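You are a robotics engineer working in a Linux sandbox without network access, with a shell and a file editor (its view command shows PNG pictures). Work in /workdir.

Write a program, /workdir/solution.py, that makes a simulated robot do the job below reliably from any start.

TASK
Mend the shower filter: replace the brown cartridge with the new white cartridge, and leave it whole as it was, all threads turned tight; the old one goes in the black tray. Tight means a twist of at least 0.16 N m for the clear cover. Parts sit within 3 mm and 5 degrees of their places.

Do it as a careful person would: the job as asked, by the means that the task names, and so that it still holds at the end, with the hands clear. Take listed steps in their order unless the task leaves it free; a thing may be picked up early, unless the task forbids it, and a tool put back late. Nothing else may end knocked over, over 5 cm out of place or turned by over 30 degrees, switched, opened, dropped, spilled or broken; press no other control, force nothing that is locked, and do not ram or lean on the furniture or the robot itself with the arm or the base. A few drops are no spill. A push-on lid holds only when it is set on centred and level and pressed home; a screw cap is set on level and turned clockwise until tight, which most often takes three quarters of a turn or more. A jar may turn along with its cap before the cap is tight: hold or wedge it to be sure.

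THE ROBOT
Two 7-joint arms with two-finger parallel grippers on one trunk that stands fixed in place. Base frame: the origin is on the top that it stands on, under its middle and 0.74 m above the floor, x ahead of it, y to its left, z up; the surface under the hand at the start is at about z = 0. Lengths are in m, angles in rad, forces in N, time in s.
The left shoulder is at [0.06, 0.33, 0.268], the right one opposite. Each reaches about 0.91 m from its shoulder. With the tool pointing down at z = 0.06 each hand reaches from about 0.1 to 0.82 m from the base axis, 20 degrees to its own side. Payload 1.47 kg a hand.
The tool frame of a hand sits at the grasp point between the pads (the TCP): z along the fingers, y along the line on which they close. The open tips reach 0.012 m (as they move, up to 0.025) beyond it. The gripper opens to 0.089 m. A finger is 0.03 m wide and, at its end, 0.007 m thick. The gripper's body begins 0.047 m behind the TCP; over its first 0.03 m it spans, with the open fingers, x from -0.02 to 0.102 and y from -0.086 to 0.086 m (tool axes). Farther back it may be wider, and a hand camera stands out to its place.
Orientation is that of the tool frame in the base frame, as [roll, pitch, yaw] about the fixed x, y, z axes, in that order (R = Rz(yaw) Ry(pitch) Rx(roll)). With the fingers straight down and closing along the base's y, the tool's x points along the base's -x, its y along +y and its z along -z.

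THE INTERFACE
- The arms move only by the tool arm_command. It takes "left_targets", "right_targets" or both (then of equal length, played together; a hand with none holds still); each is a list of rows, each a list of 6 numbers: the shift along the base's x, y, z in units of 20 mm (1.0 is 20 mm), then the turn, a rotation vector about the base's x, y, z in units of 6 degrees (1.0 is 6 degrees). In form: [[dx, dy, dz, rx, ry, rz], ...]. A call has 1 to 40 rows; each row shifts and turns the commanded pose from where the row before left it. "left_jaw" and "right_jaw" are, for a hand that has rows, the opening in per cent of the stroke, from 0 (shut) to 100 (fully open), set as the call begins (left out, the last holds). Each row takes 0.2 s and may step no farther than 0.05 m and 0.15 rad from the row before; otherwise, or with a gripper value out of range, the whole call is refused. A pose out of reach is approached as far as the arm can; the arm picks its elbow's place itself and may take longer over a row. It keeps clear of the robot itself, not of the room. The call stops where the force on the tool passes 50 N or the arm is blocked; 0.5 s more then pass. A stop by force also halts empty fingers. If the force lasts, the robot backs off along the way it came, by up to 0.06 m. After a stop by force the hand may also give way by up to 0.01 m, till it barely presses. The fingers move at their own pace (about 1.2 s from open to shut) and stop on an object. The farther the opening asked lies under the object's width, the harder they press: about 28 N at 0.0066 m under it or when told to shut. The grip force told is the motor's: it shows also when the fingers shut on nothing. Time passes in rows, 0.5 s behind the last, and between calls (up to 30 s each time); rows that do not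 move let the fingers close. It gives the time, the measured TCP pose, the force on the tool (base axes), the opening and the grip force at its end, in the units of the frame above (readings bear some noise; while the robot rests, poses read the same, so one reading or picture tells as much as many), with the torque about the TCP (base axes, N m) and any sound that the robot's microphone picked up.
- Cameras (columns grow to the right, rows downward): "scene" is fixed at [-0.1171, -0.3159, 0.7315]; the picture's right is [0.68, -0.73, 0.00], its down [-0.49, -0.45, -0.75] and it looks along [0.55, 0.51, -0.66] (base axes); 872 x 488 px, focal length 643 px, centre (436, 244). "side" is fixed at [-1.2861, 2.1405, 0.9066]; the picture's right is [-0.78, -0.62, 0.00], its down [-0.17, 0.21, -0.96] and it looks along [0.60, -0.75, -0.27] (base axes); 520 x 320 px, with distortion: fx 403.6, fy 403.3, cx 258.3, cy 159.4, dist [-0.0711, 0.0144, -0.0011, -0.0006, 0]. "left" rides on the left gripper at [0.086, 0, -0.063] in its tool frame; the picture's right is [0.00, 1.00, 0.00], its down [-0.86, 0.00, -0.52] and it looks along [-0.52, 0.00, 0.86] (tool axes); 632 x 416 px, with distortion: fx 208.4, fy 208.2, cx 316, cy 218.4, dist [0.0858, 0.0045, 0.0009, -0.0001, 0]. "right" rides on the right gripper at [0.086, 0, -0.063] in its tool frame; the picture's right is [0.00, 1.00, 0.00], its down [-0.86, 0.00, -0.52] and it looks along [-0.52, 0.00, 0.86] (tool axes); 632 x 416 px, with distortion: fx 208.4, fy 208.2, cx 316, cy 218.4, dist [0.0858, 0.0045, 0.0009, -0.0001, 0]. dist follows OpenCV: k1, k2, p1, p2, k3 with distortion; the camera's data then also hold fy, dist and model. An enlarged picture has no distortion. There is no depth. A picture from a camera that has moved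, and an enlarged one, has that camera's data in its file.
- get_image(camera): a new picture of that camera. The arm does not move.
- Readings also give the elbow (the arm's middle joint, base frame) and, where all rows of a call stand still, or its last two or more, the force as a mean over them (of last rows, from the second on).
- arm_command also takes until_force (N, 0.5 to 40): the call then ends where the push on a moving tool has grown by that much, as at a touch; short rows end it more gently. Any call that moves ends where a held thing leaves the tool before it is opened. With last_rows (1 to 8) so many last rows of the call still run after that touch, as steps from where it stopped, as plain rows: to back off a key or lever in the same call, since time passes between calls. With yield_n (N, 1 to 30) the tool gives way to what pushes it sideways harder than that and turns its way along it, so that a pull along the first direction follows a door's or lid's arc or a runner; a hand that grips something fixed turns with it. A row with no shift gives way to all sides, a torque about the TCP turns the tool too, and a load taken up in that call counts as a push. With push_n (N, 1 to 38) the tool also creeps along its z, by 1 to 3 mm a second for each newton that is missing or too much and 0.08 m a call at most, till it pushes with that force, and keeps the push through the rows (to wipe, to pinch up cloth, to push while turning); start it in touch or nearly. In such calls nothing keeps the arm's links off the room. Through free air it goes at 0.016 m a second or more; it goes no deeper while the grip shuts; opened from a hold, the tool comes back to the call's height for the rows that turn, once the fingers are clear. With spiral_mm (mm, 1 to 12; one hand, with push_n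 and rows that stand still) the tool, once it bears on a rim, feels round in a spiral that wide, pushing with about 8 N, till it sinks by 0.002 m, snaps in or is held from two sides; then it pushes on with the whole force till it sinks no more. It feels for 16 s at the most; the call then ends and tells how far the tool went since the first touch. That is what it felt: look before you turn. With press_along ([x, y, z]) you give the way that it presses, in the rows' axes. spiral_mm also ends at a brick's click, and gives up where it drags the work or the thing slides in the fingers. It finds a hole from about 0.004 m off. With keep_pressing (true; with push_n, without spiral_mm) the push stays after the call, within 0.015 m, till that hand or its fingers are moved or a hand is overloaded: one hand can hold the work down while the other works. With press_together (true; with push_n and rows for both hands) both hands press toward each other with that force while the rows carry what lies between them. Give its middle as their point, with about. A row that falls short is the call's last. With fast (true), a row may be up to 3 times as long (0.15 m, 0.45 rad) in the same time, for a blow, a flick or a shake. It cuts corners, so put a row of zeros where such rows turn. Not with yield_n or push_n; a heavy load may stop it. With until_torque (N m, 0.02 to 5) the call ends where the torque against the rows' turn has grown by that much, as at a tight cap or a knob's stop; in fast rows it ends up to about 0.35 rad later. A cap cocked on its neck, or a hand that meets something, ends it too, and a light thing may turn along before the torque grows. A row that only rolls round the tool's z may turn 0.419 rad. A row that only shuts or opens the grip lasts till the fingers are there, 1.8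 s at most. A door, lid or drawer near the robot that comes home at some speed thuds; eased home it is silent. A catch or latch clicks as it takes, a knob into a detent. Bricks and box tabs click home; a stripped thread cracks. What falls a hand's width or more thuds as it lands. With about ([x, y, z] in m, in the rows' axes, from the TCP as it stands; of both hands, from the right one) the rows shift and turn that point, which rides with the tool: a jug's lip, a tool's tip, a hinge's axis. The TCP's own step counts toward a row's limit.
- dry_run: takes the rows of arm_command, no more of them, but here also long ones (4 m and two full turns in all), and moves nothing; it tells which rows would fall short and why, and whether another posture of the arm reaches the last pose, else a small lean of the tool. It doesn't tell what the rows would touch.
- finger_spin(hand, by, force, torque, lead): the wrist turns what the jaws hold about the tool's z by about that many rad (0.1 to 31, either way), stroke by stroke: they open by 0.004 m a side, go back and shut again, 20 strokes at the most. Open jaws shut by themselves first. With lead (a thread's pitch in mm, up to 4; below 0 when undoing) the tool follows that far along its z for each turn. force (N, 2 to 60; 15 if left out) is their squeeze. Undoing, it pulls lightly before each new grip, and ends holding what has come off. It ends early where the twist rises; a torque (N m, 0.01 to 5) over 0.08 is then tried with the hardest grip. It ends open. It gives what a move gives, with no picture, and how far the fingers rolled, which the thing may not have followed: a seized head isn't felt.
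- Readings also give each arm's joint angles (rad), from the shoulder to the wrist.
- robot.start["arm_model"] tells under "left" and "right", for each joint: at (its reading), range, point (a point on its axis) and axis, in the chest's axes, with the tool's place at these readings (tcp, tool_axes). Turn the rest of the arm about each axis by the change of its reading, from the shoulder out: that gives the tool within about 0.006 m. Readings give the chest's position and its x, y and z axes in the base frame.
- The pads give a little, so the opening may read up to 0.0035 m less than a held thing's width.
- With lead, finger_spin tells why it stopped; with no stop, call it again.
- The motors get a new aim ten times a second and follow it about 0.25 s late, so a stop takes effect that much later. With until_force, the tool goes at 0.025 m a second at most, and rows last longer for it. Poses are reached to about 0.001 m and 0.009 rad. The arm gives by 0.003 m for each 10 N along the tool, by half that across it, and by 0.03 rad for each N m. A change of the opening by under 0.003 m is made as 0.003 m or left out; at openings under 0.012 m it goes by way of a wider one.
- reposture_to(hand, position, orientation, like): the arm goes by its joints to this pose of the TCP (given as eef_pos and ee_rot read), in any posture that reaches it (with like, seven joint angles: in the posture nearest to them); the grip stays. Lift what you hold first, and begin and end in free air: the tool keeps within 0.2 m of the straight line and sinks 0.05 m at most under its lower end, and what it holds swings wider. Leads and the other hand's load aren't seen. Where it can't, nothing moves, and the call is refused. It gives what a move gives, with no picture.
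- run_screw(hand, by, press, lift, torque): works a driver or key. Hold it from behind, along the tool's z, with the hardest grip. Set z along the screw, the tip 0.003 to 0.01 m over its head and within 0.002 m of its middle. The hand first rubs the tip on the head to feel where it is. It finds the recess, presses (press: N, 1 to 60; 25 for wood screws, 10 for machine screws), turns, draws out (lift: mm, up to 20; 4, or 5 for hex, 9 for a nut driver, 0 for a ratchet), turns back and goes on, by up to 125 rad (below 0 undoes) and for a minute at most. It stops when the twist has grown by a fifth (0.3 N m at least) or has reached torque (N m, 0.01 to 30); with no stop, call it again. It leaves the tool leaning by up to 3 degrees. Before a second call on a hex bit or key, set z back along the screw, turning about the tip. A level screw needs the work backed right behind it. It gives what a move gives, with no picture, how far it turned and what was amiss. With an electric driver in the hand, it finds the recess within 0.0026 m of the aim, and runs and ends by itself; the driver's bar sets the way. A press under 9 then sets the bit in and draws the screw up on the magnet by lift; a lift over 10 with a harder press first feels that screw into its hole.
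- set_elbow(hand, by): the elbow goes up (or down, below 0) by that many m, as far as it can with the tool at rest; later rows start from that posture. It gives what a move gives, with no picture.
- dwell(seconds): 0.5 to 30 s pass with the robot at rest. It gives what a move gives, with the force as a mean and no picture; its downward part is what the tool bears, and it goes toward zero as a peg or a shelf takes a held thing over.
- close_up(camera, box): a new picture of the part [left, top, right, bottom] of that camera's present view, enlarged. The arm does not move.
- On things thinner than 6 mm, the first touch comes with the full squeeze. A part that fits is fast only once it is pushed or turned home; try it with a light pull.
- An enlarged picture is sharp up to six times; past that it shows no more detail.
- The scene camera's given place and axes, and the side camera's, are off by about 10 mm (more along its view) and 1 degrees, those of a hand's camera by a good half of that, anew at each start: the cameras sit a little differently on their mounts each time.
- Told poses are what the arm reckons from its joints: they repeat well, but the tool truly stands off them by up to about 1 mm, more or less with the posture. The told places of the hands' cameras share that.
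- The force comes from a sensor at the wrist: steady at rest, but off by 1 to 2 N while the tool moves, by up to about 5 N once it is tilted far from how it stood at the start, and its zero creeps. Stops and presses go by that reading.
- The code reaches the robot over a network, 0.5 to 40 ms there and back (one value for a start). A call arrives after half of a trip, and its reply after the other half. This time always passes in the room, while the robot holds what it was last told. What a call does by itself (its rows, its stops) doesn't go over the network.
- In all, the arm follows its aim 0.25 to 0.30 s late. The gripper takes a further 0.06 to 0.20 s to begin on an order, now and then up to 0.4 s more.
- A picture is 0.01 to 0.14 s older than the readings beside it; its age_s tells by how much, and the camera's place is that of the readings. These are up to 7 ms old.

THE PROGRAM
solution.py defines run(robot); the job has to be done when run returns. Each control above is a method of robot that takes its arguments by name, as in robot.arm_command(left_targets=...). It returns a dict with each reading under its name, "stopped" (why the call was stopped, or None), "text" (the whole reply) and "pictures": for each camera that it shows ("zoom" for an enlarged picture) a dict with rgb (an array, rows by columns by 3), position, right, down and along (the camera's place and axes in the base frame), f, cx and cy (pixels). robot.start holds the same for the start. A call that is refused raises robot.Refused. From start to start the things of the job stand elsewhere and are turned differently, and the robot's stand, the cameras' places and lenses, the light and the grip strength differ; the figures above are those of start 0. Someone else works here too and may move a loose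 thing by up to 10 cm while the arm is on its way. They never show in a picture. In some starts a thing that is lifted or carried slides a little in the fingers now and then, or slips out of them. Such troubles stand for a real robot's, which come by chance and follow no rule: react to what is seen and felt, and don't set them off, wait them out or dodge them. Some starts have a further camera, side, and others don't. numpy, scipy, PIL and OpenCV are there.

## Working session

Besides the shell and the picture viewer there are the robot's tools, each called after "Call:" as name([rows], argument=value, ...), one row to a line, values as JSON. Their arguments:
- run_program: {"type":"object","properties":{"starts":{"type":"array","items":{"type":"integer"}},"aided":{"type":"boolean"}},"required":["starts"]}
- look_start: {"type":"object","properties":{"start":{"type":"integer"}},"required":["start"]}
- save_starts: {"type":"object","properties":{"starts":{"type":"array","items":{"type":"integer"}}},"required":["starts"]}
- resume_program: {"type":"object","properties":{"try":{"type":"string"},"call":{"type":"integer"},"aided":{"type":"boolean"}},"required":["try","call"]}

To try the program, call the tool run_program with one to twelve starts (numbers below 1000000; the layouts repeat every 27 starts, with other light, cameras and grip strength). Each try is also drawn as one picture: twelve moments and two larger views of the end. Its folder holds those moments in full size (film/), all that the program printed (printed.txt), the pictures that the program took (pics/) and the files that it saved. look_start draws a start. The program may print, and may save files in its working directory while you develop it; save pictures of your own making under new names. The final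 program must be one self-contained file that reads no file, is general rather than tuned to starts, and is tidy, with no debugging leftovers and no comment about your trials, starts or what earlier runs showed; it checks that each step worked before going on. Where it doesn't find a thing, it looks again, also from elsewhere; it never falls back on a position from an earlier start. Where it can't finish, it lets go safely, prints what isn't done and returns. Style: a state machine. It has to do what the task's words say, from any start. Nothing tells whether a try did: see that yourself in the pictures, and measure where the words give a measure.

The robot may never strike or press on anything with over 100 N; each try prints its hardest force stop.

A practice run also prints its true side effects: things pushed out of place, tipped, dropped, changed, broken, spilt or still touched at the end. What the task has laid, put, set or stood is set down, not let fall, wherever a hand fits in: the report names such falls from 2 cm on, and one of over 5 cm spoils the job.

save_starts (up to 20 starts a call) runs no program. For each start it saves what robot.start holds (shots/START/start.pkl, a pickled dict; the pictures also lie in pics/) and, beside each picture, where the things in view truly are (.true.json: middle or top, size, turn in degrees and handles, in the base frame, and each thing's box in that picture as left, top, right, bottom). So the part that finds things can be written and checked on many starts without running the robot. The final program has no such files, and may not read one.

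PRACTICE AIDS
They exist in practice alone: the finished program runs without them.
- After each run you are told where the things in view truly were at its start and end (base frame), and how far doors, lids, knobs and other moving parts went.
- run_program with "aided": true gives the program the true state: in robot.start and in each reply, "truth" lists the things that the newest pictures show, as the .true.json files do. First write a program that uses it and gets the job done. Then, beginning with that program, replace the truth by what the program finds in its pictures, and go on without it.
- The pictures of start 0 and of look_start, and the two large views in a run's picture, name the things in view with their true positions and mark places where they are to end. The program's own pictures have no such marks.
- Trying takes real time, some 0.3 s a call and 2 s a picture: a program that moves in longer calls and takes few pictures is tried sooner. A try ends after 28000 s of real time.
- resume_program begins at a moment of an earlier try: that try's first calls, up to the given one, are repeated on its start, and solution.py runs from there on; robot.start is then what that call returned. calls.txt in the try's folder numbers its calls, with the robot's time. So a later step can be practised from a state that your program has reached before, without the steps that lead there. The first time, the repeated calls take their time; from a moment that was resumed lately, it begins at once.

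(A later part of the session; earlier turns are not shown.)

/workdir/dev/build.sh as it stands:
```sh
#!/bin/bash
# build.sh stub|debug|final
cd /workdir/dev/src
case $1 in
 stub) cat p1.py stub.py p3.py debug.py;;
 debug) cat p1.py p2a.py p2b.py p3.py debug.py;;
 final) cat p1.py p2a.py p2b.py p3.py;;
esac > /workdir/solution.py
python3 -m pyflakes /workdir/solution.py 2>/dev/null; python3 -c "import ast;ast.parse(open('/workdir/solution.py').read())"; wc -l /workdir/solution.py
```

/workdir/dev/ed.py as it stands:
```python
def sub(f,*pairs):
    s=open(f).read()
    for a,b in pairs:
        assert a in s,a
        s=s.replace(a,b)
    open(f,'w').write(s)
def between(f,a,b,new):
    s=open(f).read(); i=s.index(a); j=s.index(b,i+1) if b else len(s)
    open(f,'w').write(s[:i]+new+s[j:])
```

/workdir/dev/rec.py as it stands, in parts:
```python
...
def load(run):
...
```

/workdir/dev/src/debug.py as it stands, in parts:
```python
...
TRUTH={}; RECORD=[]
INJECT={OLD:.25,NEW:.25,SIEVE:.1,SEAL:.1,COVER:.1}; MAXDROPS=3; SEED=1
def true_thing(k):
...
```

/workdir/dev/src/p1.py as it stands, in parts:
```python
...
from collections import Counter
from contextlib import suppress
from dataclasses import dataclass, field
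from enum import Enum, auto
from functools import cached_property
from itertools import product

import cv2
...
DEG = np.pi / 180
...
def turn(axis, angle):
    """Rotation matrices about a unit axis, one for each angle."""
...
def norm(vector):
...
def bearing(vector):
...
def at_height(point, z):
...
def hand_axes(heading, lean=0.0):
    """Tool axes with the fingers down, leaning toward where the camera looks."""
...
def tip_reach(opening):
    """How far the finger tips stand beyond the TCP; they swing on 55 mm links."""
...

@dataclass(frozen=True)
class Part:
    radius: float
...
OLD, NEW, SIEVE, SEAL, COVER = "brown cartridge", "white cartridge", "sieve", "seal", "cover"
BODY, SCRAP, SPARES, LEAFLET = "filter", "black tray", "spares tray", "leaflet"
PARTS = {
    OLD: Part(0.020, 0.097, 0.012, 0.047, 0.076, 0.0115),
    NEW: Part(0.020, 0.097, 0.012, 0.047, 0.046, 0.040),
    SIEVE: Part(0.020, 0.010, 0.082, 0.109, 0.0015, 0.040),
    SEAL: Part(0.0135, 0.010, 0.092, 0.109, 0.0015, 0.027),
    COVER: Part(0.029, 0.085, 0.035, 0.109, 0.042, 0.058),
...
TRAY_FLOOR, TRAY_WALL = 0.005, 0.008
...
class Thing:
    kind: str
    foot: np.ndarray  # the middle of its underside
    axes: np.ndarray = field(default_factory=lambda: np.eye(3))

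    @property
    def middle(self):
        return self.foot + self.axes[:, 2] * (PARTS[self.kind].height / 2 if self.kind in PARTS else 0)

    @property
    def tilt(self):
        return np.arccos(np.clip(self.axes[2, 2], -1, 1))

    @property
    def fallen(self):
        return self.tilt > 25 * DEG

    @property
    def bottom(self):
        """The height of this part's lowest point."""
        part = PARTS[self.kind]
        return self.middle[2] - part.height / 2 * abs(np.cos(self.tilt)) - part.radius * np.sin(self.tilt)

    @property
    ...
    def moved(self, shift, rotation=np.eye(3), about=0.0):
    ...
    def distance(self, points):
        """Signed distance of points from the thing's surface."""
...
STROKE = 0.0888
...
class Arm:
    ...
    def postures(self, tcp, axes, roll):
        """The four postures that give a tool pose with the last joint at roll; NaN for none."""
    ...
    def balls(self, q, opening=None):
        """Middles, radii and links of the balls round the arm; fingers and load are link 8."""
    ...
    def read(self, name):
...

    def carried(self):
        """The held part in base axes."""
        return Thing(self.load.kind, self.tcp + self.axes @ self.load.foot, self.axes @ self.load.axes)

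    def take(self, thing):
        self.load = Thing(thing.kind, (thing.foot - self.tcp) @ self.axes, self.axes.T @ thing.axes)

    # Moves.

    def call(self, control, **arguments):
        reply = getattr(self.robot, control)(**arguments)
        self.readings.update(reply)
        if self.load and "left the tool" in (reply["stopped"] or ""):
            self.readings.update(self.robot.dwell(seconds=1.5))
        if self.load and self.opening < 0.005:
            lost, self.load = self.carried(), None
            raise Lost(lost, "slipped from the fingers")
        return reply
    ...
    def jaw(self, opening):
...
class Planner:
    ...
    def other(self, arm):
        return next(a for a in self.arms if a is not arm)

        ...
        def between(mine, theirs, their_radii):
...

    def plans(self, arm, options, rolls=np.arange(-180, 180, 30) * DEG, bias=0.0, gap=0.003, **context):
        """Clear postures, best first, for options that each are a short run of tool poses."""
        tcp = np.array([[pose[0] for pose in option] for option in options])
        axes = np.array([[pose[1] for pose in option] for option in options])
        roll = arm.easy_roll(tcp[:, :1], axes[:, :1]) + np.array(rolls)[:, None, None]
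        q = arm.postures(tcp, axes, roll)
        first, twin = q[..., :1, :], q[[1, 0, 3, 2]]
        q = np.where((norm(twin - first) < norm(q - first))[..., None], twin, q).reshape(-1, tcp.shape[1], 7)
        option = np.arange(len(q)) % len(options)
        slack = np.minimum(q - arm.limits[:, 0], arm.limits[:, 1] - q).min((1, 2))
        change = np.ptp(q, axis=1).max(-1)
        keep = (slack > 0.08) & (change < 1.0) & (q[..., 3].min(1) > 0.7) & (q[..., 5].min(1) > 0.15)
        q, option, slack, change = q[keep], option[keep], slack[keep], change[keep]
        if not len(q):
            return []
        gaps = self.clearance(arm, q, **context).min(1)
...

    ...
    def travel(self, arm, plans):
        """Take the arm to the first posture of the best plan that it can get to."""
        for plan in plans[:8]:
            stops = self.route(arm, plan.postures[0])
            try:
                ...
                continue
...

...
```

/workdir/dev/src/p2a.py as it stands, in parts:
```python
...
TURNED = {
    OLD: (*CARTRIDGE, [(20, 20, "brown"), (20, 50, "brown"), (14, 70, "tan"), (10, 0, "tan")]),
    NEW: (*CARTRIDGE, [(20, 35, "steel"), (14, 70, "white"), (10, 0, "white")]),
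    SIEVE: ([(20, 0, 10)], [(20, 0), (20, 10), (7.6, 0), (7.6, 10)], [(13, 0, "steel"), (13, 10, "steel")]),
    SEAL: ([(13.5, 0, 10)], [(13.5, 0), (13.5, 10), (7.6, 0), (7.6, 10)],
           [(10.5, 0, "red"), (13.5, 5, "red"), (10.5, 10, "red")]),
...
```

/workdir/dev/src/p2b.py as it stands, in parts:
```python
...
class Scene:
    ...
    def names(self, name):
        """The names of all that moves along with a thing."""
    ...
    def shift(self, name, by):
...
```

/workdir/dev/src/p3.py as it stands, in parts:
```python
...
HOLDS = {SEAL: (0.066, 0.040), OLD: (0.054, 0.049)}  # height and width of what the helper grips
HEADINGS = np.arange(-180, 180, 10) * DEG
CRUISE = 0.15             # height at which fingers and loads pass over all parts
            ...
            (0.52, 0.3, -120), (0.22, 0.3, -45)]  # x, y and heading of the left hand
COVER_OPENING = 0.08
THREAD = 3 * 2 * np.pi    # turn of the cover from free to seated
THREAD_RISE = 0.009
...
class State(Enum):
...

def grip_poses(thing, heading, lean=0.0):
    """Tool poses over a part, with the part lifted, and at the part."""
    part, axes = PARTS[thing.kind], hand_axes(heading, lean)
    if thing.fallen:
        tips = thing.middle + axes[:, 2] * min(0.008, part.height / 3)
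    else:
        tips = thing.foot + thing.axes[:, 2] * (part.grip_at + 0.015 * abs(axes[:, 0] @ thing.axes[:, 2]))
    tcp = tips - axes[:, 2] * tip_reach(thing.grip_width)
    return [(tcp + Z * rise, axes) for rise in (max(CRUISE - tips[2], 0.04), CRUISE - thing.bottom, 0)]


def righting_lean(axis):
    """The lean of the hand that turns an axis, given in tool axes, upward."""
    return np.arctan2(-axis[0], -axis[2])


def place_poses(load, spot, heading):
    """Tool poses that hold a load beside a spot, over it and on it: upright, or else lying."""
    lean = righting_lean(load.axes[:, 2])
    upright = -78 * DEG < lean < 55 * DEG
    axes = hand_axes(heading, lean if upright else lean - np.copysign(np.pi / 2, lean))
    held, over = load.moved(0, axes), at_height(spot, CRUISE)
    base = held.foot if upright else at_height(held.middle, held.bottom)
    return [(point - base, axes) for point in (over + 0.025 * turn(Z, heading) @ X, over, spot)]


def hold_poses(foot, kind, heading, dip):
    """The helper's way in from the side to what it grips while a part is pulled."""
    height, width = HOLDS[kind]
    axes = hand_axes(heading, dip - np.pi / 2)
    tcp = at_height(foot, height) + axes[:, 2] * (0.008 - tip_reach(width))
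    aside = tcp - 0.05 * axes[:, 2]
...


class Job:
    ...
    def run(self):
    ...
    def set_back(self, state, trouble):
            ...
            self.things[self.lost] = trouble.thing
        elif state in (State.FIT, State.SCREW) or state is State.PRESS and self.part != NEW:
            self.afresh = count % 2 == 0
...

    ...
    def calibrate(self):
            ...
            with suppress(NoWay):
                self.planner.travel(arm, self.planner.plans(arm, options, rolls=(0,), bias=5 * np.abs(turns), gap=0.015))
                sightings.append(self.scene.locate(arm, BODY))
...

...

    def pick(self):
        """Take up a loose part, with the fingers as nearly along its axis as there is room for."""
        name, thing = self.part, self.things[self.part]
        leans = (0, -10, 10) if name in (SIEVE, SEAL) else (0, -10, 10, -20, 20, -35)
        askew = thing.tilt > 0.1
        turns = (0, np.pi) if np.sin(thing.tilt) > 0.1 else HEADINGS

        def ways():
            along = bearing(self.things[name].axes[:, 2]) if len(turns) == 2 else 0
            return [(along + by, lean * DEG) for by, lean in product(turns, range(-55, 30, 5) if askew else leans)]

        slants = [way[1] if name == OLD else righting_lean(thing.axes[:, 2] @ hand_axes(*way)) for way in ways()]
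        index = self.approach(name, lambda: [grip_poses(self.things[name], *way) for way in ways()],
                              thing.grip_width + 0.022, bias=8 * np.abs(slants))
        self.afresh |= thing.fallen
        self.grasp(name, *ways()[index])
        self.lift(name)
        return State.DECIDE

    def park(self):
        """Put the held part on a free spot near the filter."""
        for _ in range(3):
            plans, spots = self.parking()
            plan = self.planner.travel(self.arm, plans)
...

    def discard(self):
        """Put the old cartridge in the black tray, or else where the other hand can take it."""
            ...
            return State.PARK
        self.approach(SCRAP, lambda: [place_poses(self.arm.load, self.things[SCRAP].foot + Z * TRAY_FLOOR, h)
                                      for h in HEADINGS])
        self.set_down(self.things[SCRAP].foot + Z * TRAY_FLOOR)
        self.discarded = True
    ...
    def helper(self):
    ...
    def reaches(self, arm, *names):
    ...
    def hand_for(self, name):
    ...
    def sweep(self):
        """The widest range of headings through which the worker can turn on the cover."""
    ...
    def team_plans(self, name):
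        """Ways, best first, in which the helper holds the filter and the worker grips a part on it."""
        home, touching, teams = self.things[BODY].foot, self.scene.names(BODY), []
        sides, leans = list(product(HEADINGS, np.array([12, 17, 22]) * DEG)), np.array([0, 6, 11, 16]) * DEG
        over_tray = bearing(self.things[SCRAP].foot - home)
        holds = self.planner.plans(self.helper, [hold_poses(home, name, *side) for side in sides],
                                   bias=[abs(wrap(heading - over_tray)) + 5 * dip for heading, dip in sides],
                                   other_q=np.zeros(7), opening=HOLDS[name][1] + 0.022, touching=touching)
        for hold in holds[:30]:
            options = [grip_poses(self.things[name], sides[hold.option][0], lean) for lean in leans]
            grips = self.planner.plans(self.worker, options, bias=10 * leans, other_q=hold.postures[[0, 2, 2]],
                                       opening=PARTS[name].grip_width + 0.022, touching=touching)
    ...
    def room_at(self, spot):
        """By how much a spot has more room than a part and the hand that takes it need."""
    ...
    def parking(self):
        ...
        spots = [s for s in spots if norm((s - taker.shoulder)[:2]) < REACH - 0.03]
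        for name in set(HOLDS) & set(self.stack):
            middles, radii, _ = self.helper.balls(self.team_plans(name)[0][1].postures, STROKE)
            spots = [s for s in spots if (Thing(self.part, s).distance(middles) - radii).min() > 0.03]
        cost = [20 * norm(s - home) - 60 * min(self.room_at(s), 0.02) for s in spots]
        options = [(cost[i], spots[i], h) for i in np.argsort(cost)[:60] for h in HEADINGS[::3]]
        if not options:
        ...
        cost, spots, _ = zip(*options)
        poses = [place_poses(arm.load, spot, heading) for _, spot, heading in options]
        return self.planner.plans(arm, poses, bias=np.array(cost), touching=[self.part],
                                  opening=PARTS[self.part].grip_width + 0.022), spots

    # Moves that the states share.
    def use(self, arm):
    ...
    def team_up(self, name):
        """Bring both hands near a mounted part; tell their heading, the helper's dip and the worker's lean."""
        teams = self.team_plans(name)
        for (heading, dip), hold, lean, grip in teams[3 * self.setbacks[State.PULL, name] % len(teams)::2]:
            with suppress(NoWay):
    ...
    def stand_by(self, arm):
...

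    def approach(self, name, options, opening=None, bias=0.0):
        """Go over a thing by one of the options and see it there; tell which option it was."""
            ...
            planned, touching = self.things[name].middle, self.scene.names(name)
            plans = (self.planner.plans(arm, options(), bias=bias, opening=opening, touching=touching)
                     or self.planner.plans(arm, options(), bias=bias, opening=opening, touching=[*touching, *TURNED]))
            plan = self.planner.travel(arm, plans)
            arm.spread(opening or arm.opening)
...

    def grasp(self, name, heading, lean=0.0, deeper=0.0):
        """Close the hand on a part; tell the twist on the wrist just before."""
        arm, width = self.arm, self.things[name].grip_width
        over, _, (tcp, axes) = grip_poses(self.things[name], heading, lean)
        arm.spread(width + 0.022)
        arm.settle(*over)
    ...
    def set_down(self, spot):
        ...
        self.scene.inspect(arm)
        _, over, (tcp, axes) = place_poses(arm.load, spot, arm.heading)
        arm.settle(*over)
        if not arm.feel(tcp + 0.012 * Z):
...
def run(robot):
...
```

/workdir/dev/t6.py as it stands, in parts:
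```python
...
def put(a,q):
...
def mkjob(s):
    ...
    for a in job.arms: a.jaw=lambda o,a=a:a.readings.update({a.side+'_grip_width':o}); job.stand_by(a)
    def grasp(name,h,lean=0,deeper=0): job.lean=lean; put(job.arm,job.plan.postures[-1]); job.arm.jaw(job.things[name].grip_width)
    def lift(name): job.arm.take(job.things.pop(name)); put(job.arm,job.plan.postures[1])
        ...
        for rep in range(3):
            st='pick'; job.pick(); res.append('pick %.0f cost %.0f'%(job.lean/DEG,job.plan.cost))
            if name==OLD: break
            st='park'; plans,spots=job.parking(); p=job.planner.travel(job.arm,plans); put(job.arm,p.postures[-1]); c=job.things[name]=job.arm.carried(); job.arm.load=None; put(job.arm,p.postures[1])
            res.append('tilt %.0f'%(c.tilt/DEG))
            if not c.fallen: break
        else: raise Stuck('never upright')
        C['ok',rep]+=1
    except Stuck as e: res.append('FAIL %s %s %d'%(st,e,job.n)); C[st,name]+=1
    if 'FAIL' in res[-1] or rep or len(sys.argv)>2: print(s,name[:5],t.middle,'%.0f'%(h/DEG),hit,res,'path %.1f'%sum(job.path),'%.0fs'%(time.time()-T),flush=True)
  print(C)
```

```bash
cd /workdir/dev && cat > e.py <<'E'
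from ed import *
sub('src/p1.py',
("from contextlib import suppress\n","from contextlib import suppress\nfrom copy import copy\n"),
("""    @property
    def grip_width(self):
        return 2 * PARTS[self.kind].radius if self.fallen else PARTS[self.kind].grip_width
""","""    @property
    def part(self):
        \"\"\"Its measures; a fallen cartridge is taken by its stem, like the old one.\"\"\"
        return PARTS[OLD if self.kind == NEW and self.fallen else self.kind]
"""),
("""        part = PARTS[self.kind]
        return self.middle[2] - part.height / 2 * abs(np.cos(self.tilt)) - part.radius * np.sin(self.tilt)
""","""        return self.middle[2] - self.part.height / 2 * abs(np.cos(self.tilt)) - self.part.radius * np.sin(self.tilt)
"""),
("""    # Moves.

    def call(""","""    def unloaded(self):
        \"\"\"The arm without what it holds, to plan later moves with.\"\"\"
        arm = copy(self)
        arm.load = None
        return arm

    # Moves.

    def call("""),
("return next(a for a in self.arms if a is not arm)","return next(a for a in self.arms if a.side != arm.side)"))
between('src/p3.py','def grip_poses(','def hold_poses(','''def grip_poses(thing, heading, lean=0.0):
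    """Tool poses over a part, with the part lifted, and at the part."""
    part, axes, axis = thing.part, hand_axes(heading, lean), thing.axes[:, 2]
    athwart = axes[:, 2] - (axes[:, 2] @ axis) * axis
    height = part.height / 2 if thing.fallen and part is not PARTS[OLD] else part.grip_at + 0.015 * norm(athwart)
    tips = thing.foot + axis * height + 0.004 * athwart
    tcp = tips - axes[:, 2] * tip_reach(part.grip_width)
    return [(tcp + Z * rise, axes) for rise in (max(CRUISE - tips[2], 0.04), CRUISE - thing.bottom, 0)]


def righting_lean(axis):
    """The lean of the hand that turns an axis, given in tool axes, upward."""
    return np.arctan2(-axis[0], -axis[2])


def can_right(lean):
    """Whether a part that needs this lean can be set down so nearly upright that it stands."""
    return abs(lean - np.clip(lean, *PLACING_LEANS)) < 15 * DEG


def place_poses(load, spot, heading, lying=False):
    """Tool poses that hold a load beside a spot, over it and on it: upright, or else lying."""
    lean = righting_lean(load.axes[:, 2])
    upright = can_right(lean) and not lying
    axes = hand_axes(heading, np.clip(lean, *PLACING_LEANS) if upright else lean - np.copysign(np.pi / 2, lean))
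    held, over = load.moved(0, axes), at_height(spot, CRUISE)
    base = at_height(held.foot if upright else held.middle, held.bottom)
    return [(point - base, axes) for point in (over + 0.025 * turn(Z, heading) @ X, over, spot)]


''')
s=open('src/p3.py').read().replace('thing.grip_width','thing.part.grip_width').replace('self.things[name].grip_width','self.things[name].part.grip_width'); open('src/p3.py','w').write(s)
sub('src/p3.py',
("COVER_OPENING = 0.08\n","PLACING_LEANS = -76 * DEG, 52 * DEG\nCOVER_OPENING = 0.08\n"),
("""        slants = [way[1] if name == OLD else righting_lean(thing.axes[:, 2] @ hand_axes(*way)) for way in ways()]
""","""        slants = np.array([righting_lean(thing.axes[:, 2] @ hand_axes(*way)) for way in ways()])
"""),
("bias=8 * np.abs(slants))","bias=8 * np.abs(slants) + 8 * ~can_right(slants))"),
("""        self.approach(SCRAP, lambda: [place_poses(self.arm.load, self.things[SCRAP].foot + Z * TRAY_FLOOR, h)
                                      for h in HEADINGS])
""","""        ways = list(product(HEADINGS, (False, True)))
        self.approach(SCRAP, lambda: [place_poses(self.arm.load, self.things[SCRAP].foot + Z * TRAY_FLOOR, *way)
                                      for way in ways], bias=[20 * lying for _, lying in ways])
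"""),
("""        holds = self.planner.plans(self.helper, [""","""        worker, helper = self.worker.unloaded(), self.helper.unloaded()
        holds = self.planner.plans(helper, ["""),
("self.planner.plans(self.worker, options, bias=10","self.planner.plans(worker, options, bias=10"),
("self.helper.balls(self.team_plans","self.helper.unloaded().balls(self.team_plans"),
("""        poses = [place_poses(arm.load, spot, heading) for _, spot, heading in options]
        return self.planner.plans(arm, poses, bias=np.array(cost), touching=[self.part],
                                  opening=PARTS[self.part].grip_width + 0.022), spots
""","""        context = {"touching": [self.part], "opening": PARTS[self.part].grip_width + 0.022}
        for lying in (False, True):
            poses, bias = [place_poses(arm.load, spot, heading, lying) for _, spot, heading in options], np.array(cost)
            placed = [arm.load.moved(*run[-1]) for run in poses]
            if placed[0].fallen:  # it should lie so that it can be taken at a slant and stood up
                grips = [grip_poses(thing, bearing(-thing.axes[:, 2]) + np.pi * 0, -45 * DEG) for thing in placed]
                bias[[plan.option for plan in self.planner.plans(arm.unloaded(), grips, gap=0.015, **context)]] -= 10
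            plans = self.planner.plans(arm, poses, bias=bias, **context)
            if plans:
                break
        return plans, spots
"""),
("place_poses(arm.load, spot, arm.heading)\n","place_poses(arm.load, spot, arm.heading, lying=arm.carried().tilt > 1)\n"),
("        arm.jaw(thing.part.grip_width + 0.014)\n","        arm.jaw(max(arm.opening, PARTS[SEAL].grip_width) + 0.014)\n"))
E
python3 e.py; python3 -c "
from t6 import *
print(hand_axes(0,-45*DEG))"
```

```text
[[-0.707  0.    -0.707]
 [ 0.     1.     0.   ]
 [ 0.707  0.    -0.707]]
```

```bash
cd /workdir/dev && cat > e.py <<'E'
from ed import *
sub('src/p3.py',("bearing(-thing.axes[:, 2]) + np.pi * 0","bearing(thing.axes[:, 2])"),
("arm.jaw(max(arm.opening, PARTS[SEAL].grip_width) + 0.014)","arm.jaw(PARTS[thing.kind].grip_width + 0.014)"))
sub('t6.py',("job.things[name].grip_width","job.things[name].part.grip_width"),
("            if name==OLD: break\n","""            if name==OLD and job.reaches(job.arm,SCRAP):
                st='discard'; job.set_down=lambda s:0; job.discard(); C['discard lying',job.arm.carried().fallen]+=1; break
"""),("res.append('tilt %.0f'%(c.tilt/DEG))","res.append('tilt %.0f cost %.0f'%(c.tilt/DEG,p.cost)); C['tilt',round(c.tilt/DEG/5)*5]+=1"))
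E
python3 e.py; timeout 550 python3 t6.py 120
```

```text
14 white [0.339 0.048 0.02 ] 189 False ['pick -50 cost 35', 'tilt 90 cost -6', 'pick -55 cost 9', 'tilt 0 cost 2'] path 12.1 5s
23 cover [0.635 0.128 0.029] 29 False ['pick 0 cost 14', 'FAIL park the hands cannot both get at the filter 47'] path 1.3 1s
17 white [0.35  0.058 0.02 ] 37 True ['pick -55 cost 38', 'tilt 90 cost -5', 'FAIL pick the left arm has no clear way 125'] path 6.0 34s
13 white [0.447 0.046 0.02 ] 64 True ['pick 15 cost 42', 'tilt 90 cost -6', 'pick -35 cost 9', 'tilt 3 cost 2'] path 6.9 5s
6 brown [ 0.371 -0.012  0.02 ] 218 True ['FAIL pick the left arm has no clear way 0'] path 0.0 0s
3 cover [0.298 0.134 0.029] 146 True ['pick 0 cost 18', 'FAIL park the hands cannot both get at the filter 80'] path 1.6 1s
16 white [0.264 0.036 0.02 ] 278 False ['FAIL pick the left arm has no clear way 0'] path 0.0 0s
5 cover [0.285 0.047 0.029] 91 False ['pick -30 cost 36', 'tilt 90 cost -6', 'pick -55 cost 12', 'tilt 0 cost 3'] path 13.6 20s
17 white [0.229 0.197 0.02 ] 148 True ['FAIL pick the left arm has no clear way 0'] path 0.0 0s
10 cover [0.464 0.107 0.029] 276 True ['pick 15 cost 14', 'tilt 90 cost -1', 'pick -55 cost 9', 'tilt 0 cost 6'] path 8.0 2s
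2 white [ 0.364 -0.18   0.02 ] 14 False ['pick -10 cost 21', 'tilt 90 cost -8', 'pick -45 cost 8', 'tilt 0 cost 2'] path 11.7 4s
12 white [0.381 0.198 0.02 ] 357 True ['pick -5 cost 21', 'tilt 90 cost -8', 'pick -50 cost 8', 'tilt 0 cost 2'] path 12.7 5s
10 white [0.328 0.062 0.02 ] 194 True ['pick -55 cost 39', 'tilt 90 cost -6', 'pick -40 cost 10', 'tilt 0 cost 3'] path 13.9 4s
3 cover [0.172 0.049 0.029] 349 True ['pick 0 cost 26', 'FAIL park the hands cannot both get at the filter 62'] path 1.7 0s
3 cover [0.107 0.03  0.029] 181 False ['pick 0 cost 24', 'FAIL park the hands cannot both get at the filter 76'] path 1.9 0s
13 white [ 0.414 -0.001  0.02 ] 373 True ['pick -5 cost 23', 'tilt 90 cost -7', 'pick -50 cost 8', 'tilt 0 cost 2'] path 7.3 5s
12 white [ 0.387 -0.054  0.025] 309 True ['FAIL pick the left arm has no clear way 0'] path 0.0 0s
23 cover [0.677 0.063 0.029] 336 False ['pick 0 cost 15', 'FAIL park the hands cannot both get at the filter 24'] path 1.6 0s
24 white [0.348 0.175 0.02 ] 144 True ['FAIL pick the left arm has no clear way 0'] path 0.0 0s
3 cover [0.33  0.021 0.029] 25 False ['pick -40 cost 11', 'FAIL park the hands cannot both get at the filter 95'] path 3.1 0s
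16 cover [0.053 0.318 0.029] 271 False ['FAIL pick the left arm has no clear way 0'] path 0.0 0s
21 cover [0.218 0.192 0.029] 83 True ['pick -5 cost 31', 'tilt 90 cost -7', 'pick -50 cost 9', 'tilt 0 cost 3'] path 10.9 6s
14 white [ 0.166 -0.015  0.02 ] 263 False ['FAIL pick the left arm has no clear way 0'] path 0.0 0s
13 cover [0.292 0.048 0.029] 382 True ['pick -10 cost 24', 'tilt 90 cost -6', 'pick -55 cost 7', 'tilt 0 cost 4'] path 9.1 7s
13 white [0.308 0.018 0.02 ] 173 True ['FAIL pick the left arm has no clear way 0'] path 0.0 0s
4 white [0.38 0.05 0.02] 187 True ['pick -35 cost 42', 'tilt 90 cost -7', 'pick -55 cost 12', 'tilt 0 cost 2'] path 11.8 19s
22 brown [0.185 0.183 0.02 ] 72 False ['FAIL pick the left arm has no clear way 0'] path 0.0 0s
15 white [-0.087  0.47   0.02 ] 55 False ['pick -10 cost 21', 'tilt 90 cost -7', 'pick -55 cost 6', 'tilt 0 cost 2'] path 8.5 5s
Counter({('ok', 0): 92, ('tilt', 0): 37, ('discard lying', np.False_): 34, ('tilt', 90): 13, ('ok', 1): 12, ('tilt', 15): 12, ('tilt', 5): 11, ('pick', 'white cartridge'): 7, ('tilt', 10): 6, ('park', 'cover'): 6, ('discard lying', np.True_): 4, ('pick', 'brown cartridge'): 2, ('pick', 'cover'): 1})
```

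```bash
cd /workdir/dev && cat > t7.py <<'E'
from t6 import *
for s in map(int,sys.argv[1:]) if sys.argv[1:] else range(27):
    job=mkjob(s); out=[]
    try: lo,hi=job.sweep(); out.append('sweep %.1f'%(hi-lo))
    except Stuck as e: out.append(e)
    for name,gone in ((SEAL,[COVER]),(OLD,[SEAL,SIEVE])):
        for g in gone: job.things.pop(g); job.stack.remove(g)
        try:
            T=job.team_plans(name); t=T[0]; out.append('%d teams, h %.0f dip %.0f lean %.0f cost %.1f %.1f'%(len(T),t[0][0]/DEG,t[0][1]/DEG,t[2]/DEG,t[1].cost,t[3].cost))
        except Stuck as e: out.append(e)
    print(s,*out,sep=' | ')
E
python3 t7.py
```

```text
0 | sweep 5.4 | 30 teams, h -140 dip 17 lean 11 cost 5.7 5.3 | 30 teams, h -150 dip 12 lean 6 cost 7.5 3.1
1 | sweep 5.4 | 24 teams, h 110 dip 17 lean 11 cost 6.4 5.4 | 19 teams, h 150 dip 22 lean 16 cost 6.1 6.0
2 | sweep 5.4 | 26 teams, h -140 dip 17 lean 11 cost 5.6 5.3 | 30 teams, h -90 dip 12 lean 6 cost 6.9 3.2
3 | sweep 5.4 | the hands cannot both get at the filter | 7 teams, h -120 dip 22 lean 16 cost 7.5 6.3
4 | sweep 5.4 | 10 teams, h -100 dip 17 lean 11 cost 6.6 5.3 | 9 teams, h -130 dip 17 lean 11 cost 6.1 4.5
5 | sweep 5.4 | 30 teams, h -20 dip 17 lean 11 cost 4.2 5.6 | 30 teams, h -20 dip 12 lean 6 cost 6.0 3.5
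6 | sweep 5.4 | 16 teams, h -140 dip 17 lean 11 cost 6.4 5.3 | 10 teams, h -140 dip 22 lean 16 cost 6.5 6.1
7 | sweep 5.4 | 30 teams, h -100 dip 17 lean 11 cost 5.1 5.4 | 29 teams, h -130 dip 17 lean 16 cost 6.0 4.5
8 | sweep 5.4 | 30 teams, h -90 dip 12 lean 6 cost 5.1 4.5 | 30 teams, h -90 dip 12 lean 6 cost 6.3 3.1
9 | sweep 5.4 | 14 teams, h -30 dip 12 lean 6 cost 5.1 5.6 | 16 teams, h -30 dip 12 lean 6 cost 5.8 4.2
10 | sweep 5.4 | 7 teams, h 130 dip 17 lean 11 cost 5.8 5.4 | 9 teams, h 130 dip 17 lean 11 cost 6.6 4.6
11 | sweep 5.4 | 24 teams, h -80 dip 17 lean 11 cost 5.3 5.5 | 21 teams, h -50 dip 17 lean 11 cost 5.7 5.0
12 | sweep 5.4 | 30 teams, h -160 dip 12 lean 6 cost 5.3 5.3 | 30 teams, h -160 dip 12 lean 6 cost 6.8 4.3
13 | sweep 5.4 | 30 teams, h -150 dip 17 lean 11 cost 6.6 6.0 | 30 teams, h -150 dip 22 lean 16 cost 6.6 6.7
14 | sweep 5.4 | 9 teams, h -40 dip 17 lean 11 cost 6.0 5.8 | 8 teams, h -30 dip 22 lean 16 cost 5.4 6.3
15 | sweep 5.4 | 12 teams, h -40 dip 17 lean 11 cost 4.8 7.4 | 15 teams, h -40 dip 12 lean 6 cost 7.1 4.7
16 | sweep 5.4 | 13 teams, h -30 dip 12 lean 6 cost 4.3 5.4 | 18 teams, h -30 dip 12 lean 6 cost 5.7 4.2
17 | sweep 5.4 | 30 teams, h -150 dip 12 lean 6 cost 5.9 4.7 | 30 teams, h -150 dip 12 lean 6 cost 7.1 3.4
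18 | sweep 5.4 | 6 teams, h -100 dip 17 lean 11 cost 7.2 5.3 | 7 teams, h -130 dip 17 lean 11 cost 6.5 4.5
19 | sweep 5.4 | 29 teams, h -40 dip 12 lean 6 cost 5.7 5.6 | 30 teams, h -140 dip 17 lean 11 cost 7.1 4.5
20 | sweep 5.4 | 30 teams, h -160 dip 12 lean 6 cost 6.1 5.5 | 30 teams, h -160 dip 12 lean 6 cost 6.4 4.3
21 | sweep 5.4 | 16 teams, h -40 dip 17 lean 11 cost 4.7 6.5 | 17 teams, h -40 dip 12 lean 6 cost 6.2 4.4
22 | sweep 5.4 | 6 teams, h -40 dip 22 lean 16 cost 5.6 8.7 | 3 teams, h -40 dip 22 lean 16 cost 6.1 7.7
23 | sweep 5.4 | 12 teams, h 120 dip 12 lean 6 cost 5.4 4.7 | 9 teams, h 120 dip 12 lean 6 cost 6.9 3.3
24 | sweep 5.4 | 3 teams, h -40 dip 22 lean 16 cost 9.3 8.9 | 4 teams, h -100 dip 17 lean 11 cost 15.1 4.9
25 | sweep 5.4 | 17 teams, h -30 dip 12 lean 6 cost 4.5 5.2 | 16 teams, h -30 dip 12 lean 6 cost 5.9 3.9
26 | sweep 5.4 | 1 teams, h -40 dip 17 lean 11 cost 6.1 7.0 | 5 teams, h -40 dip 17 lean 11 cost 6.2 6.3
```

```bash
cd /workdir/dev && cat > e.py <<'E'
from ed import *
sub('src/p3.py',("for hold in holds[:30]:\n","for hold in takewhile(lambda _: len(teams) < 20, holds):\n"))
sub('src/p1.py',("from itertools import product\n","from itertools import product, takewhile\n"))
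E
python3 e.py; time python3 t7.py 3 4 18 22 23 24 26; cat > t8.py <<'E'
from t6 import *
rng=np.random.default_rng(0); C=Counter()
for i in range(int(sys.argv[1])):
    s=rng.integers(27); job=mkjob(s); out=[]; T0=time.time()
    while True:
        d=turn(Z,rng.uniform(0,7))@X*rng.uniform(0.03,.1); p=job.things[BODY].foot+d
        if min(job.things[k].distance(p+Z*.01) for k in (SCRAP,SPARES,LEAFLET))>0.045: break
    job.scene.shift(BODY,d)
    try:
        lo,hi=job.sweep(); out.append('sweep %.1f'%(hi-lo))
        for name,gone in ((SEAL,[COVER]),(OLD,[SEAL,SIEVE])):
            for g in gone: job.things.pop(g); job.stack.remove(g)
            T=job.team_plans(name); t=T[0]; out.append('%d teams'%len(T)); job.team_up(name); out.append('up'); job.stand_by(job.helper)
        C['ok']+=1
    except Stuck as e: print(s,p,*out,e,'%.0fs'%(time.time()-T0),sep=' | ',flush=True)
print(C)
E
timeout 500 python3 t8.py 80
```

```text
3 | sweep 5.4 | the hands cannot both get at the filter | 7 teams, h -120 dip 22 lean 16 cost 7.5 6.3
4 | sweep 5.4 | 10 teams, h -100 dip 17 lean 11 cost 6.6 5.3 | 9 teams, h -130 dip 17 lean 11 cost 6.1 4.5
18 | sweep 5.4 | 6 teams, h -100 dip 17 lean 11 cost 7.2 5.3 | 7 teams, h -130 dip 17 lean 11 cost 6.5 4.5
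22 | sweep 5.4 | 6 teams, h -40 dip 22 lean 16 cost 5.6 8.7 | 3 teams, h -40 dip 22 lean 16 cost 6.1 7.7
23 | sweep 5.4 | 12 teams, h 120 dip 12 lean 6 cost 5.4 4.7 | 9 teams, h 120 dip 12 lean 6 cost 6.9 3.3
24 | sweep 5.4 | 3 teams, h -40 dip 22 lean 16 cost 9.3 8.9 | 4 teams, h -100 dip 17 lean 11 cost 15.1 4.9
26 | sweep 5.4 | 1 teams, h -40 dip 17 lean 11 cost 6.1 7.0 | 5 teams, h -40 dip 17 lean 11 cost 6.2 6.3
15 | [0.181 0.186 0.   ] | there is no room to turn the cover | 0s
9 | [0.196 0.163 0.   ] | there is no room to turn the cover | 0s
Counter({'ok': 78})
real	0m3.556s
user	0m3.523s
sys	0m0.161s
```

```bash
cd /workdir/dev && cat > t9.py <<'E'
from t6 import *
for s in map(int,sys.argv[1:]):
    job=mkjob(s); job.things.pop(COVER); job.stack.remove(COVER); name=SEAL; home=job.things[BODY].foot; touching=job.scene.names(BODY)
    print('layout',s,home)
    for dip in (12,17,22,27):
        sides=[(h*DEG,dip*DEG) for h in range(-180,180,5)]
        holds=job.planner.plans(job.helper,[hold_poses(home,name,*x) for x in sides],rolls=np.arange(-180,180,10)*DEG,other_q=np.zeros(7),opening=HOLDS[name][1]+.022,touching=touching)
        C=Counter(); D=Counter()
        for h in holds:
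            leans=np.array([0,6,11,16,21])*DEG; C[round(sides[h.option][0]/DEG)]+=1
            g=job.planner.plans(job.worker,[grip_poses(job.things[name],sides[h.option][0],l) for l in leans],bias=10*leans,other_q=h.postures[[0,2,2]],opening=.049,touching=touching)
            if g: D[round(sides[h.option][0]/DEG)]+=1
        print(dip,*['%d:%d/%d'%(k,D[k],C[k]) for k in sorted(C)])
E
python3 t9.py 3 24 26 22 18 10
```

```text
layout 3 [0.223 0.12  0.   ]
12 -125:2/2 -100:1/1 -95:3/3 -90:4/4 -55:1/1 -45:1/1
17 -125:2/2 -95:3/3 -85:2/2 -55:1/1 -50:1/1 -45:1/1
22 -125:2/2 -95:2/2 -55:0/1 -50:0/2 -45:0/3 -40:0/3
27 -135:1/1 -105:1/1 -55:0/2 -50:0/4 -45:0/4 -40:0/4 -35:0/4 -30:0/4
layout 24 [0.232 0.117 0.   ]
12 -125:2/2 -105:1/1 -100:1/1 -95:3/3 -90:3/3 -55:1/1
17 -125:2/2 -100:3/3 -95:4/4 -50:1/1 -45:2/2
22 -135:1/1 -130:2/2 -125:1/1 -95:3/3 -55:1/1 -50:2/2 -45:3/3 -40:3/3
27 -135:1/1 -60:0/1 -55:0/2 -50:0/4 -45:0/4 -40:0/4 -35:0/4 -30:0/4 -25:0/3
layout 26 [0.202 0.118 0.   ]
12 -100:1/1 -95:1/1 -50:1/1 -45:1/1 -40:1/1 -35:2/2 170:0/2
17 -120:2/2 -95:3/3 -90:1/1 -80:2/2 -50:1/1 -45:1/1 -40:3/3 -35:2/2
22 -95:2/2 -50:0/1 -45:0/3 -40:0/3 -35:0/4 -30:0/3
27 -130:1/1 -55:0/2 -50:0/2 -45:0/4 -40:0/5 -35:0/4 -30:0/4 -25:0/5 -20:0/6 10:1/2
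layout 22 [0.224 0.105 0.   ]
12 -105:1/1 -95:1/1 -55:1/1 -45:1/1
17 -100:3/3 -95:1/1 -55:1/1 -50:1/1 -45:1/1 -40:2/2
22 -55:2/2 -50:2/2 -45:3/3 -40:2/2 -35:4/4 -30:4/4
27 -135:1/1 -55:0/2 -50:0/5 -45:0/4 -40:0/4 -35:0/4 -30:0/4 -25:0/5 -20:6/6 -15:6/6 -10:3/5 -5:3/5 0:2/4 5:1/1
layout 18 [0.288 0.112 0.   ]
12 -135:2/2 -130:2/2 -125:1/1 -110:1/1 -105:4/4 -100:6/6 -95:4/4 -85:4/4 -80:2/2 -75:2/2 -70:2/2 -65:2/2 -60:2/2 -55:2/2
17 -140:3/3 -135:2/2 -130:2/2 -105:4/4 -100:6/6 -95:2/2 -65:2/2 -60:2/2 -55:3/3 -50:3/3
22 -140:1/1 -135:3/3 -130:1/1 -105:2/2 -100:2/2 -60:1/1 -55:2/2 -50:5/5 -45:4/4 -40:4/4
27 -145:2/2 -140:3/3 -135:2/2 -125:1/1 -120:1/1 -100:4/4 -65:1/1 -60:2/2 -55:3/3 -50:3/3 -45:6/6 -40:6/6 -35:3/7
layout 10 [0.523 0.03  0.   ]
12 100:2/2 105:2/2 110:2/2 115:3/3 120:5/5 125:3/3 130:3/3 135:2/2 140:2/2
17 -140:1/1 -135:1/1 100:1/1 105:1/1 110:1/1 115:2/2 120:7/7 125:5/5 130:4/4 135:3/3 140:1/1
22 -150:0/1 -145:0/2 -140:0/1 -135:0/2 65:1/1 80:1/1 105:1/1 110:1/1 115:3/3 120:2/2 125:5/5 130:7/7 135:4/4 155:2/2
27 -180:1/1 -165:1/1 -155:0/1 -150:0/1 -145:0/2 -140:0/2 -135:0/3 -130:0/3 -125:0/2 55:1/1 65:1/1 70:1/1 75:1/1 85:1/1 110:1/1 115:2/2 120:1/1 125:5/5 130:5/5 135:3/3 140:1/1 150:1/1 155:1/1 160:2/2 165:2/2 170:1/1 175:1/1
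```

```bash
cd /workdir/dev && cat > e.py <<'E'
from ed import *
sub('src/p1.py',
("""    @property
    def part(self):
        \"\"\"Its measures; a fallen cartridge is taken by its stem, like the old one.\"\"\"
        return PARTS[OLD if self.kind == NEW and self.fallen else self.kind]

""",""),
("""        return self.middle[2] - self.part.height / 2 * abs(np.cos(self.tilt)) - self.part.radius * np.sin(self.tilt)
""","""        part = PARTS[self.kind]
        return self.middle[2] - part.height / 2 * abs(np.cos(self.tilt)) - part.radius * np.sin(self.tilt)
"""),
("def plans(self, arm, options, rolls=np.arange(-180, 180, 30) * DEG, bias","def plans(self, arm, options, rolls=12, bias"),
("+ np.array(rolls)[:, None, None]","+ np.arange(rolls)[:, None, None] * 2 * np.pi / rolls"),
("""        for plan in plans[:8]:
""","""        for plan in (plan for rank, plan in enumerate(plans) if rank in RANKS_TRIED):
"""),
("""@dataclass
class Plan:""","""RANKS_TRIED = (0, 1, 3, 7, 15, 30, 60, 120)  # plans of neighbouring ranks are much alike


@dataclass
class Plan:"""))
between('src/p3.py','def grip_poses(','def righting_lean(','''def grip_poses(thing, heading, lean=0.0, like=None):
    """Tool poses over a part, with the part lifted, and at the part; it may be gripped like another kind."""
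    part, axes, axis = PARTS[like or thing.kind], hand_axes(heading, lean), thing.axes[:, 2]
    athwart = axes[:, 2] - (axes[:, 2] @ axis) * axis
    tips = thing.foot + axis * min(part.grip_at + 0.015 * norm(athwart), part.height - 0.006) + 0.004 * athwart
    tcp = tips - axes[:, 2] * tip_reach(part.grip_width)
    return [(tcp + Z * rise, axes) for rise in (max(CRUISE - tips[2], 0.04), CRUISE - thing.bottom, 0)]


''')
between('src/p3.py','    def pick(self):','    def park(self):','''    def pick(self):
        """Take up a loose part, with the fingers as nearly along its axis as there is room for."""
        name, thing = self.part, self.things[self.part]
        either_end = thing.fallen and name in (OLD, NEW)  # by its stem like the old one, or else by its drum
        like = (OLD, NEW)[self.setbacks[State.PICK, name] % 2] if either_end else name
        leans = (0, -10, 10) if name in (SIEVE, SEAL) else (0, -10, 10, -20, 20, -35)
        leans = range(-55, 30, 5) if thing.tilt > 0.1 else leans
        turns = (0, np.pi) if np.sin(thing.tilt) > 0.1 else HEADINGS

        def ways():
            along = bearing(self.things[name].axes[:, 2]) if len(turns) == 2 else 0
            return [(along + by, lean * DEG, like) for by, lean in product(turns, leans)]

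        slants = np.array([righting_lean(thing.axes[:, 2] @ hand_axes(*way[:2])) for way in ways()])
        index = self.approach(name, lambda: [grip_poses(self.things[name], *way) for way in ways()],
                              PARTS[like].grip_width + 0.022, bias=8 * (np.abs(slants) + ~can_right(slants)),
                              rolls=48 if len(turns) == 2 else 12)
        self.afresh |= thing.fallen
        self.grasp(name, *ways()[index])
        self.lift(name)
        return State.DECIDE

''')
sub('src/p3.py',
("""        sides, leans = list(product(HEADINGS, np.array([12, 17, 22]) * DEG)), np.array([0, 6, 11, 16]) * DEG
""","""        sides = np.array(list(product(range(-180, 180, 5), (12, 17, 22)))) * DEG
        leans = np.array([0, 6, 11, 16]) * DEG
"""),
("[hold_poses(home, name, *side) for side in sides],\n","[hold_poses(home, name, *side) for side in sides], rolls=48,\n"),
("len(teams) < 20","len(teams) < 40"),
("teams[3 * self.setbacks[State.PULL, name] % len(teams)::2]","teams[7 * self.setbacks[State.PULL, name] % len(teams)::4]"),
("def approach(self, name, options, opening=None, bias=0.0):","def approach(self, name, options, opening=None, **choice):"),
("""            plans = (self.planner.plans(arm, options(), bias=bias, opening=opening, touching=touching)
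                     or self.planner.plans(arm, options(), bias=bias, opening=opening, touching=[*touching, *TURNED]))
""","""            plans = (self.planner.plans(arm, options(), opening=opening, touching=touching, **choice)
                     or self.planner.plans(arm, options(), opening=opening, touching=[*touching, *TURNED], **choice))
"""),
("def grasp(self, name, heading, lean=0.0, deeper=0.0):","def grasp(self, name, heading, lean=0.0, like=None, deeper=0.0):"),
("self.things[name].part.grip_width","PARTS[like or name].grip_width"),
("grip_poses(self.things[name], heading, lean)\n        arm.spread","grip_poses(self.things[name], heading, lean, like)\n        arm.spread"),
("""        elif state in (State.FIT, State.SCREW) or""","""        elif isinstance(trouble, NoWay):
            self.worker = self.helper if self.worker and count % 2 == 0 else self.worker
        elif state in (State.FIT, State.SCREW) or"""))
s=open('src/p3.py').read().replace('rolls=(0,)','rolls=1'); open('src/p3.py','w').write(s)
sub('t6.py',("def grasp(name,h,lean=0,deeper=0): job.lean=lean; put(job.arm,job.plan.postures[-1]); job.arm.jaw(job.things[name].part.grip_width)","def grasp(name,h,lean=0,like=None,deeper=0): job.lean=lean; put(job.arm,job.plan.postures[-1]); job.arm.jaw(PARTS[like].grip_width)"),
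("            st='pick'; job.pick(); res","""            st='pick'
            for k in range(4):
                try: job.use(job.hand_for(name)); job.pick(); break
                except NoWay as e:
                    res.append('noway'); job.set_back(State.PICK,e)
                    if k==3: raise
            res"""),("if 'FAIL' in res[-1] or rep or","if 'FAIL' in res[-1] or 'noway' in res or rep>1 or"))
E
python3 e.py; time python3 t7.py 0 3 10 22 23 24 26; timeout 550 python3 t6.py 120
```

```text
0 | sweep 5.4 | 40 teams, h -65 dip 12 lean 6 cost 4.9 4.5 | 40 teams, h -60 dip 12 lean 6 cost 6.3 3.1
3 | sweep 5.4 | 40 teams, h -50 dip 12 lean 6 cost 5.8 5.9 | 40 teams, h -120 dip 12 lean 6 cost 8.1 3.5
10 | sweep 5.4 | 40 teams, h 120 dip 12 lean 6 cost 5.8 4.7 | 40 teams, h 125 dip 12 lean 6 cost 6.9 3.3
22 | sweep 5.4 | 40 teams, h -50 dip 12 lean 6 cost 5.7 5.8 | 40 teams, h -50 dip 12 lean 6 cost 6.5 4.4
23 | sweep 5.4 | 40 teams, h 120 dip 12 lean 6 cost 5.4 4.7 | 40 teams, h 120 dip 12 lean 6 cost 6.9 3.3
24 | sweep 5.4 | 40 teams, h -125 dip 17 lean 11 cost 7.1 5.5 | 40 teams, h -125 dip 22 lean 16 cost 7.9 6.2
26 | sweep 5.4 | 34 teams, h -40 dip 12 lean 6 cost 4.4 5.4 | 40 teams, h -40 dip 12 lean 6 cost 5.8 4.1
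6 brown [ 0.371 -0.012  0.02 ] 218 True ['noway', 'pick -30 cost 14'] path 4.1 1s
3 cover [0.298 0.134 0.029] 146 True ['pick -50 cost 32', 'tilt 90 cost 5', 'pick 20 cost 26', 'tilt 90 cost 3', 'pick 20 cost 24', 'tilt 90 cost 3', 'FAIL park never upright 299'] path 8.3 14s
16 white [0.264 0.036 0.02 ] 278 False ['noway', 'pick -50 cost 9', 'tilt 0 cost 2'] path 4.5 2s
17 white [0.229 0.197 0.02 ] 148 True ['noway', 'pick 0 cost 32', 'tilt 14 cost 4'] path 6.5 2s
12 white [ 0.387 -0.054  0.025] 309 True ['noway', 'noway', 'noway', 'noway', 'FAIL pick the right arm has no clear way 0'] path 0.0 2s
24 white [0.348 0.175 0.02 ] 144 True ['noway', 'pick 0 cost 28', 'tilt 14 cost 3'] path 3.1 3s
16 cover [0.053 0.318 0.029] 271 False ['noway', 'noway', 'noway', 'noway', 'FAIL pick the left arm has no clear way 0'] path 0.0 1s
14 white [ 0.166 -0.015  0.02 ] 263 False ['noway', 'pick -35 cost 36', 'tilt 90 cost -7', 'pick -45 cost 10', 'tilt 0 cost 2'] path 11.4 5s
13 white [0.308 0.018 0.02 ] 173 True ['noway', 'noway', 'noway', 'noway', 'FAIL pick the right arm has no clear way 0'] path 0.0 2s
22 brown [0.185 0.183 0.02 ] 72 False ['noway', 'pick -20 cost 28'] path 2.4 0s
Counter({('ok', 0): 102, ('tilt', 0): 40, ('discard lying', np.False_): 35, ('tilt', 15): 19, ('tilt', 90): 17, ('ok', 1): 14, ('tilt', 5): 9, ('tilt', 10): 8, ('discard lying', np.True_): 5, ('pick', 'white cartridge'): 2, ('park', 'cover'): 1, ('pick', 'cover'): 1})
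real	0m23.003s
user	0m18.567s
sys	0m2.795s
```

```bash
cd /workdir/dev && cat > e.py <<'E'
from ed import *
between('src/p3.py','        for name in set(HOLDS) & set(self.stack):','        options = [(cost[i]','''        cost = np.array([20 * norm(s - home) - 60 * min(self.room_at(s), 0.02) for s in spots])
        for name in set(HOLDS) & set(self.stack):
            middles, radii, _ = self.helper.unloaded().balls(self.team_plans(name)[0][1].postures, STROKE)
            cost += [15 * ((Thing(self.part, s).distance(middles) - radii).min() < 0.03) for s in spots]
''')
sub('src/debug.py',("INJECT={OLD:.25,NEW:.25,SIEVE:.1,SEAL:.1,COVER:.1}; MAXDROPS=3; SEED=1","INJECT={OLD:.3,NEW:.3,SIEVE:.1,SEAL:.1,COVER:.3}; MAXDROPS=3; SEED=2"))
E
python3 e.py; ./build.sh debug
```

```text
1866 /workdir/solution.py
```

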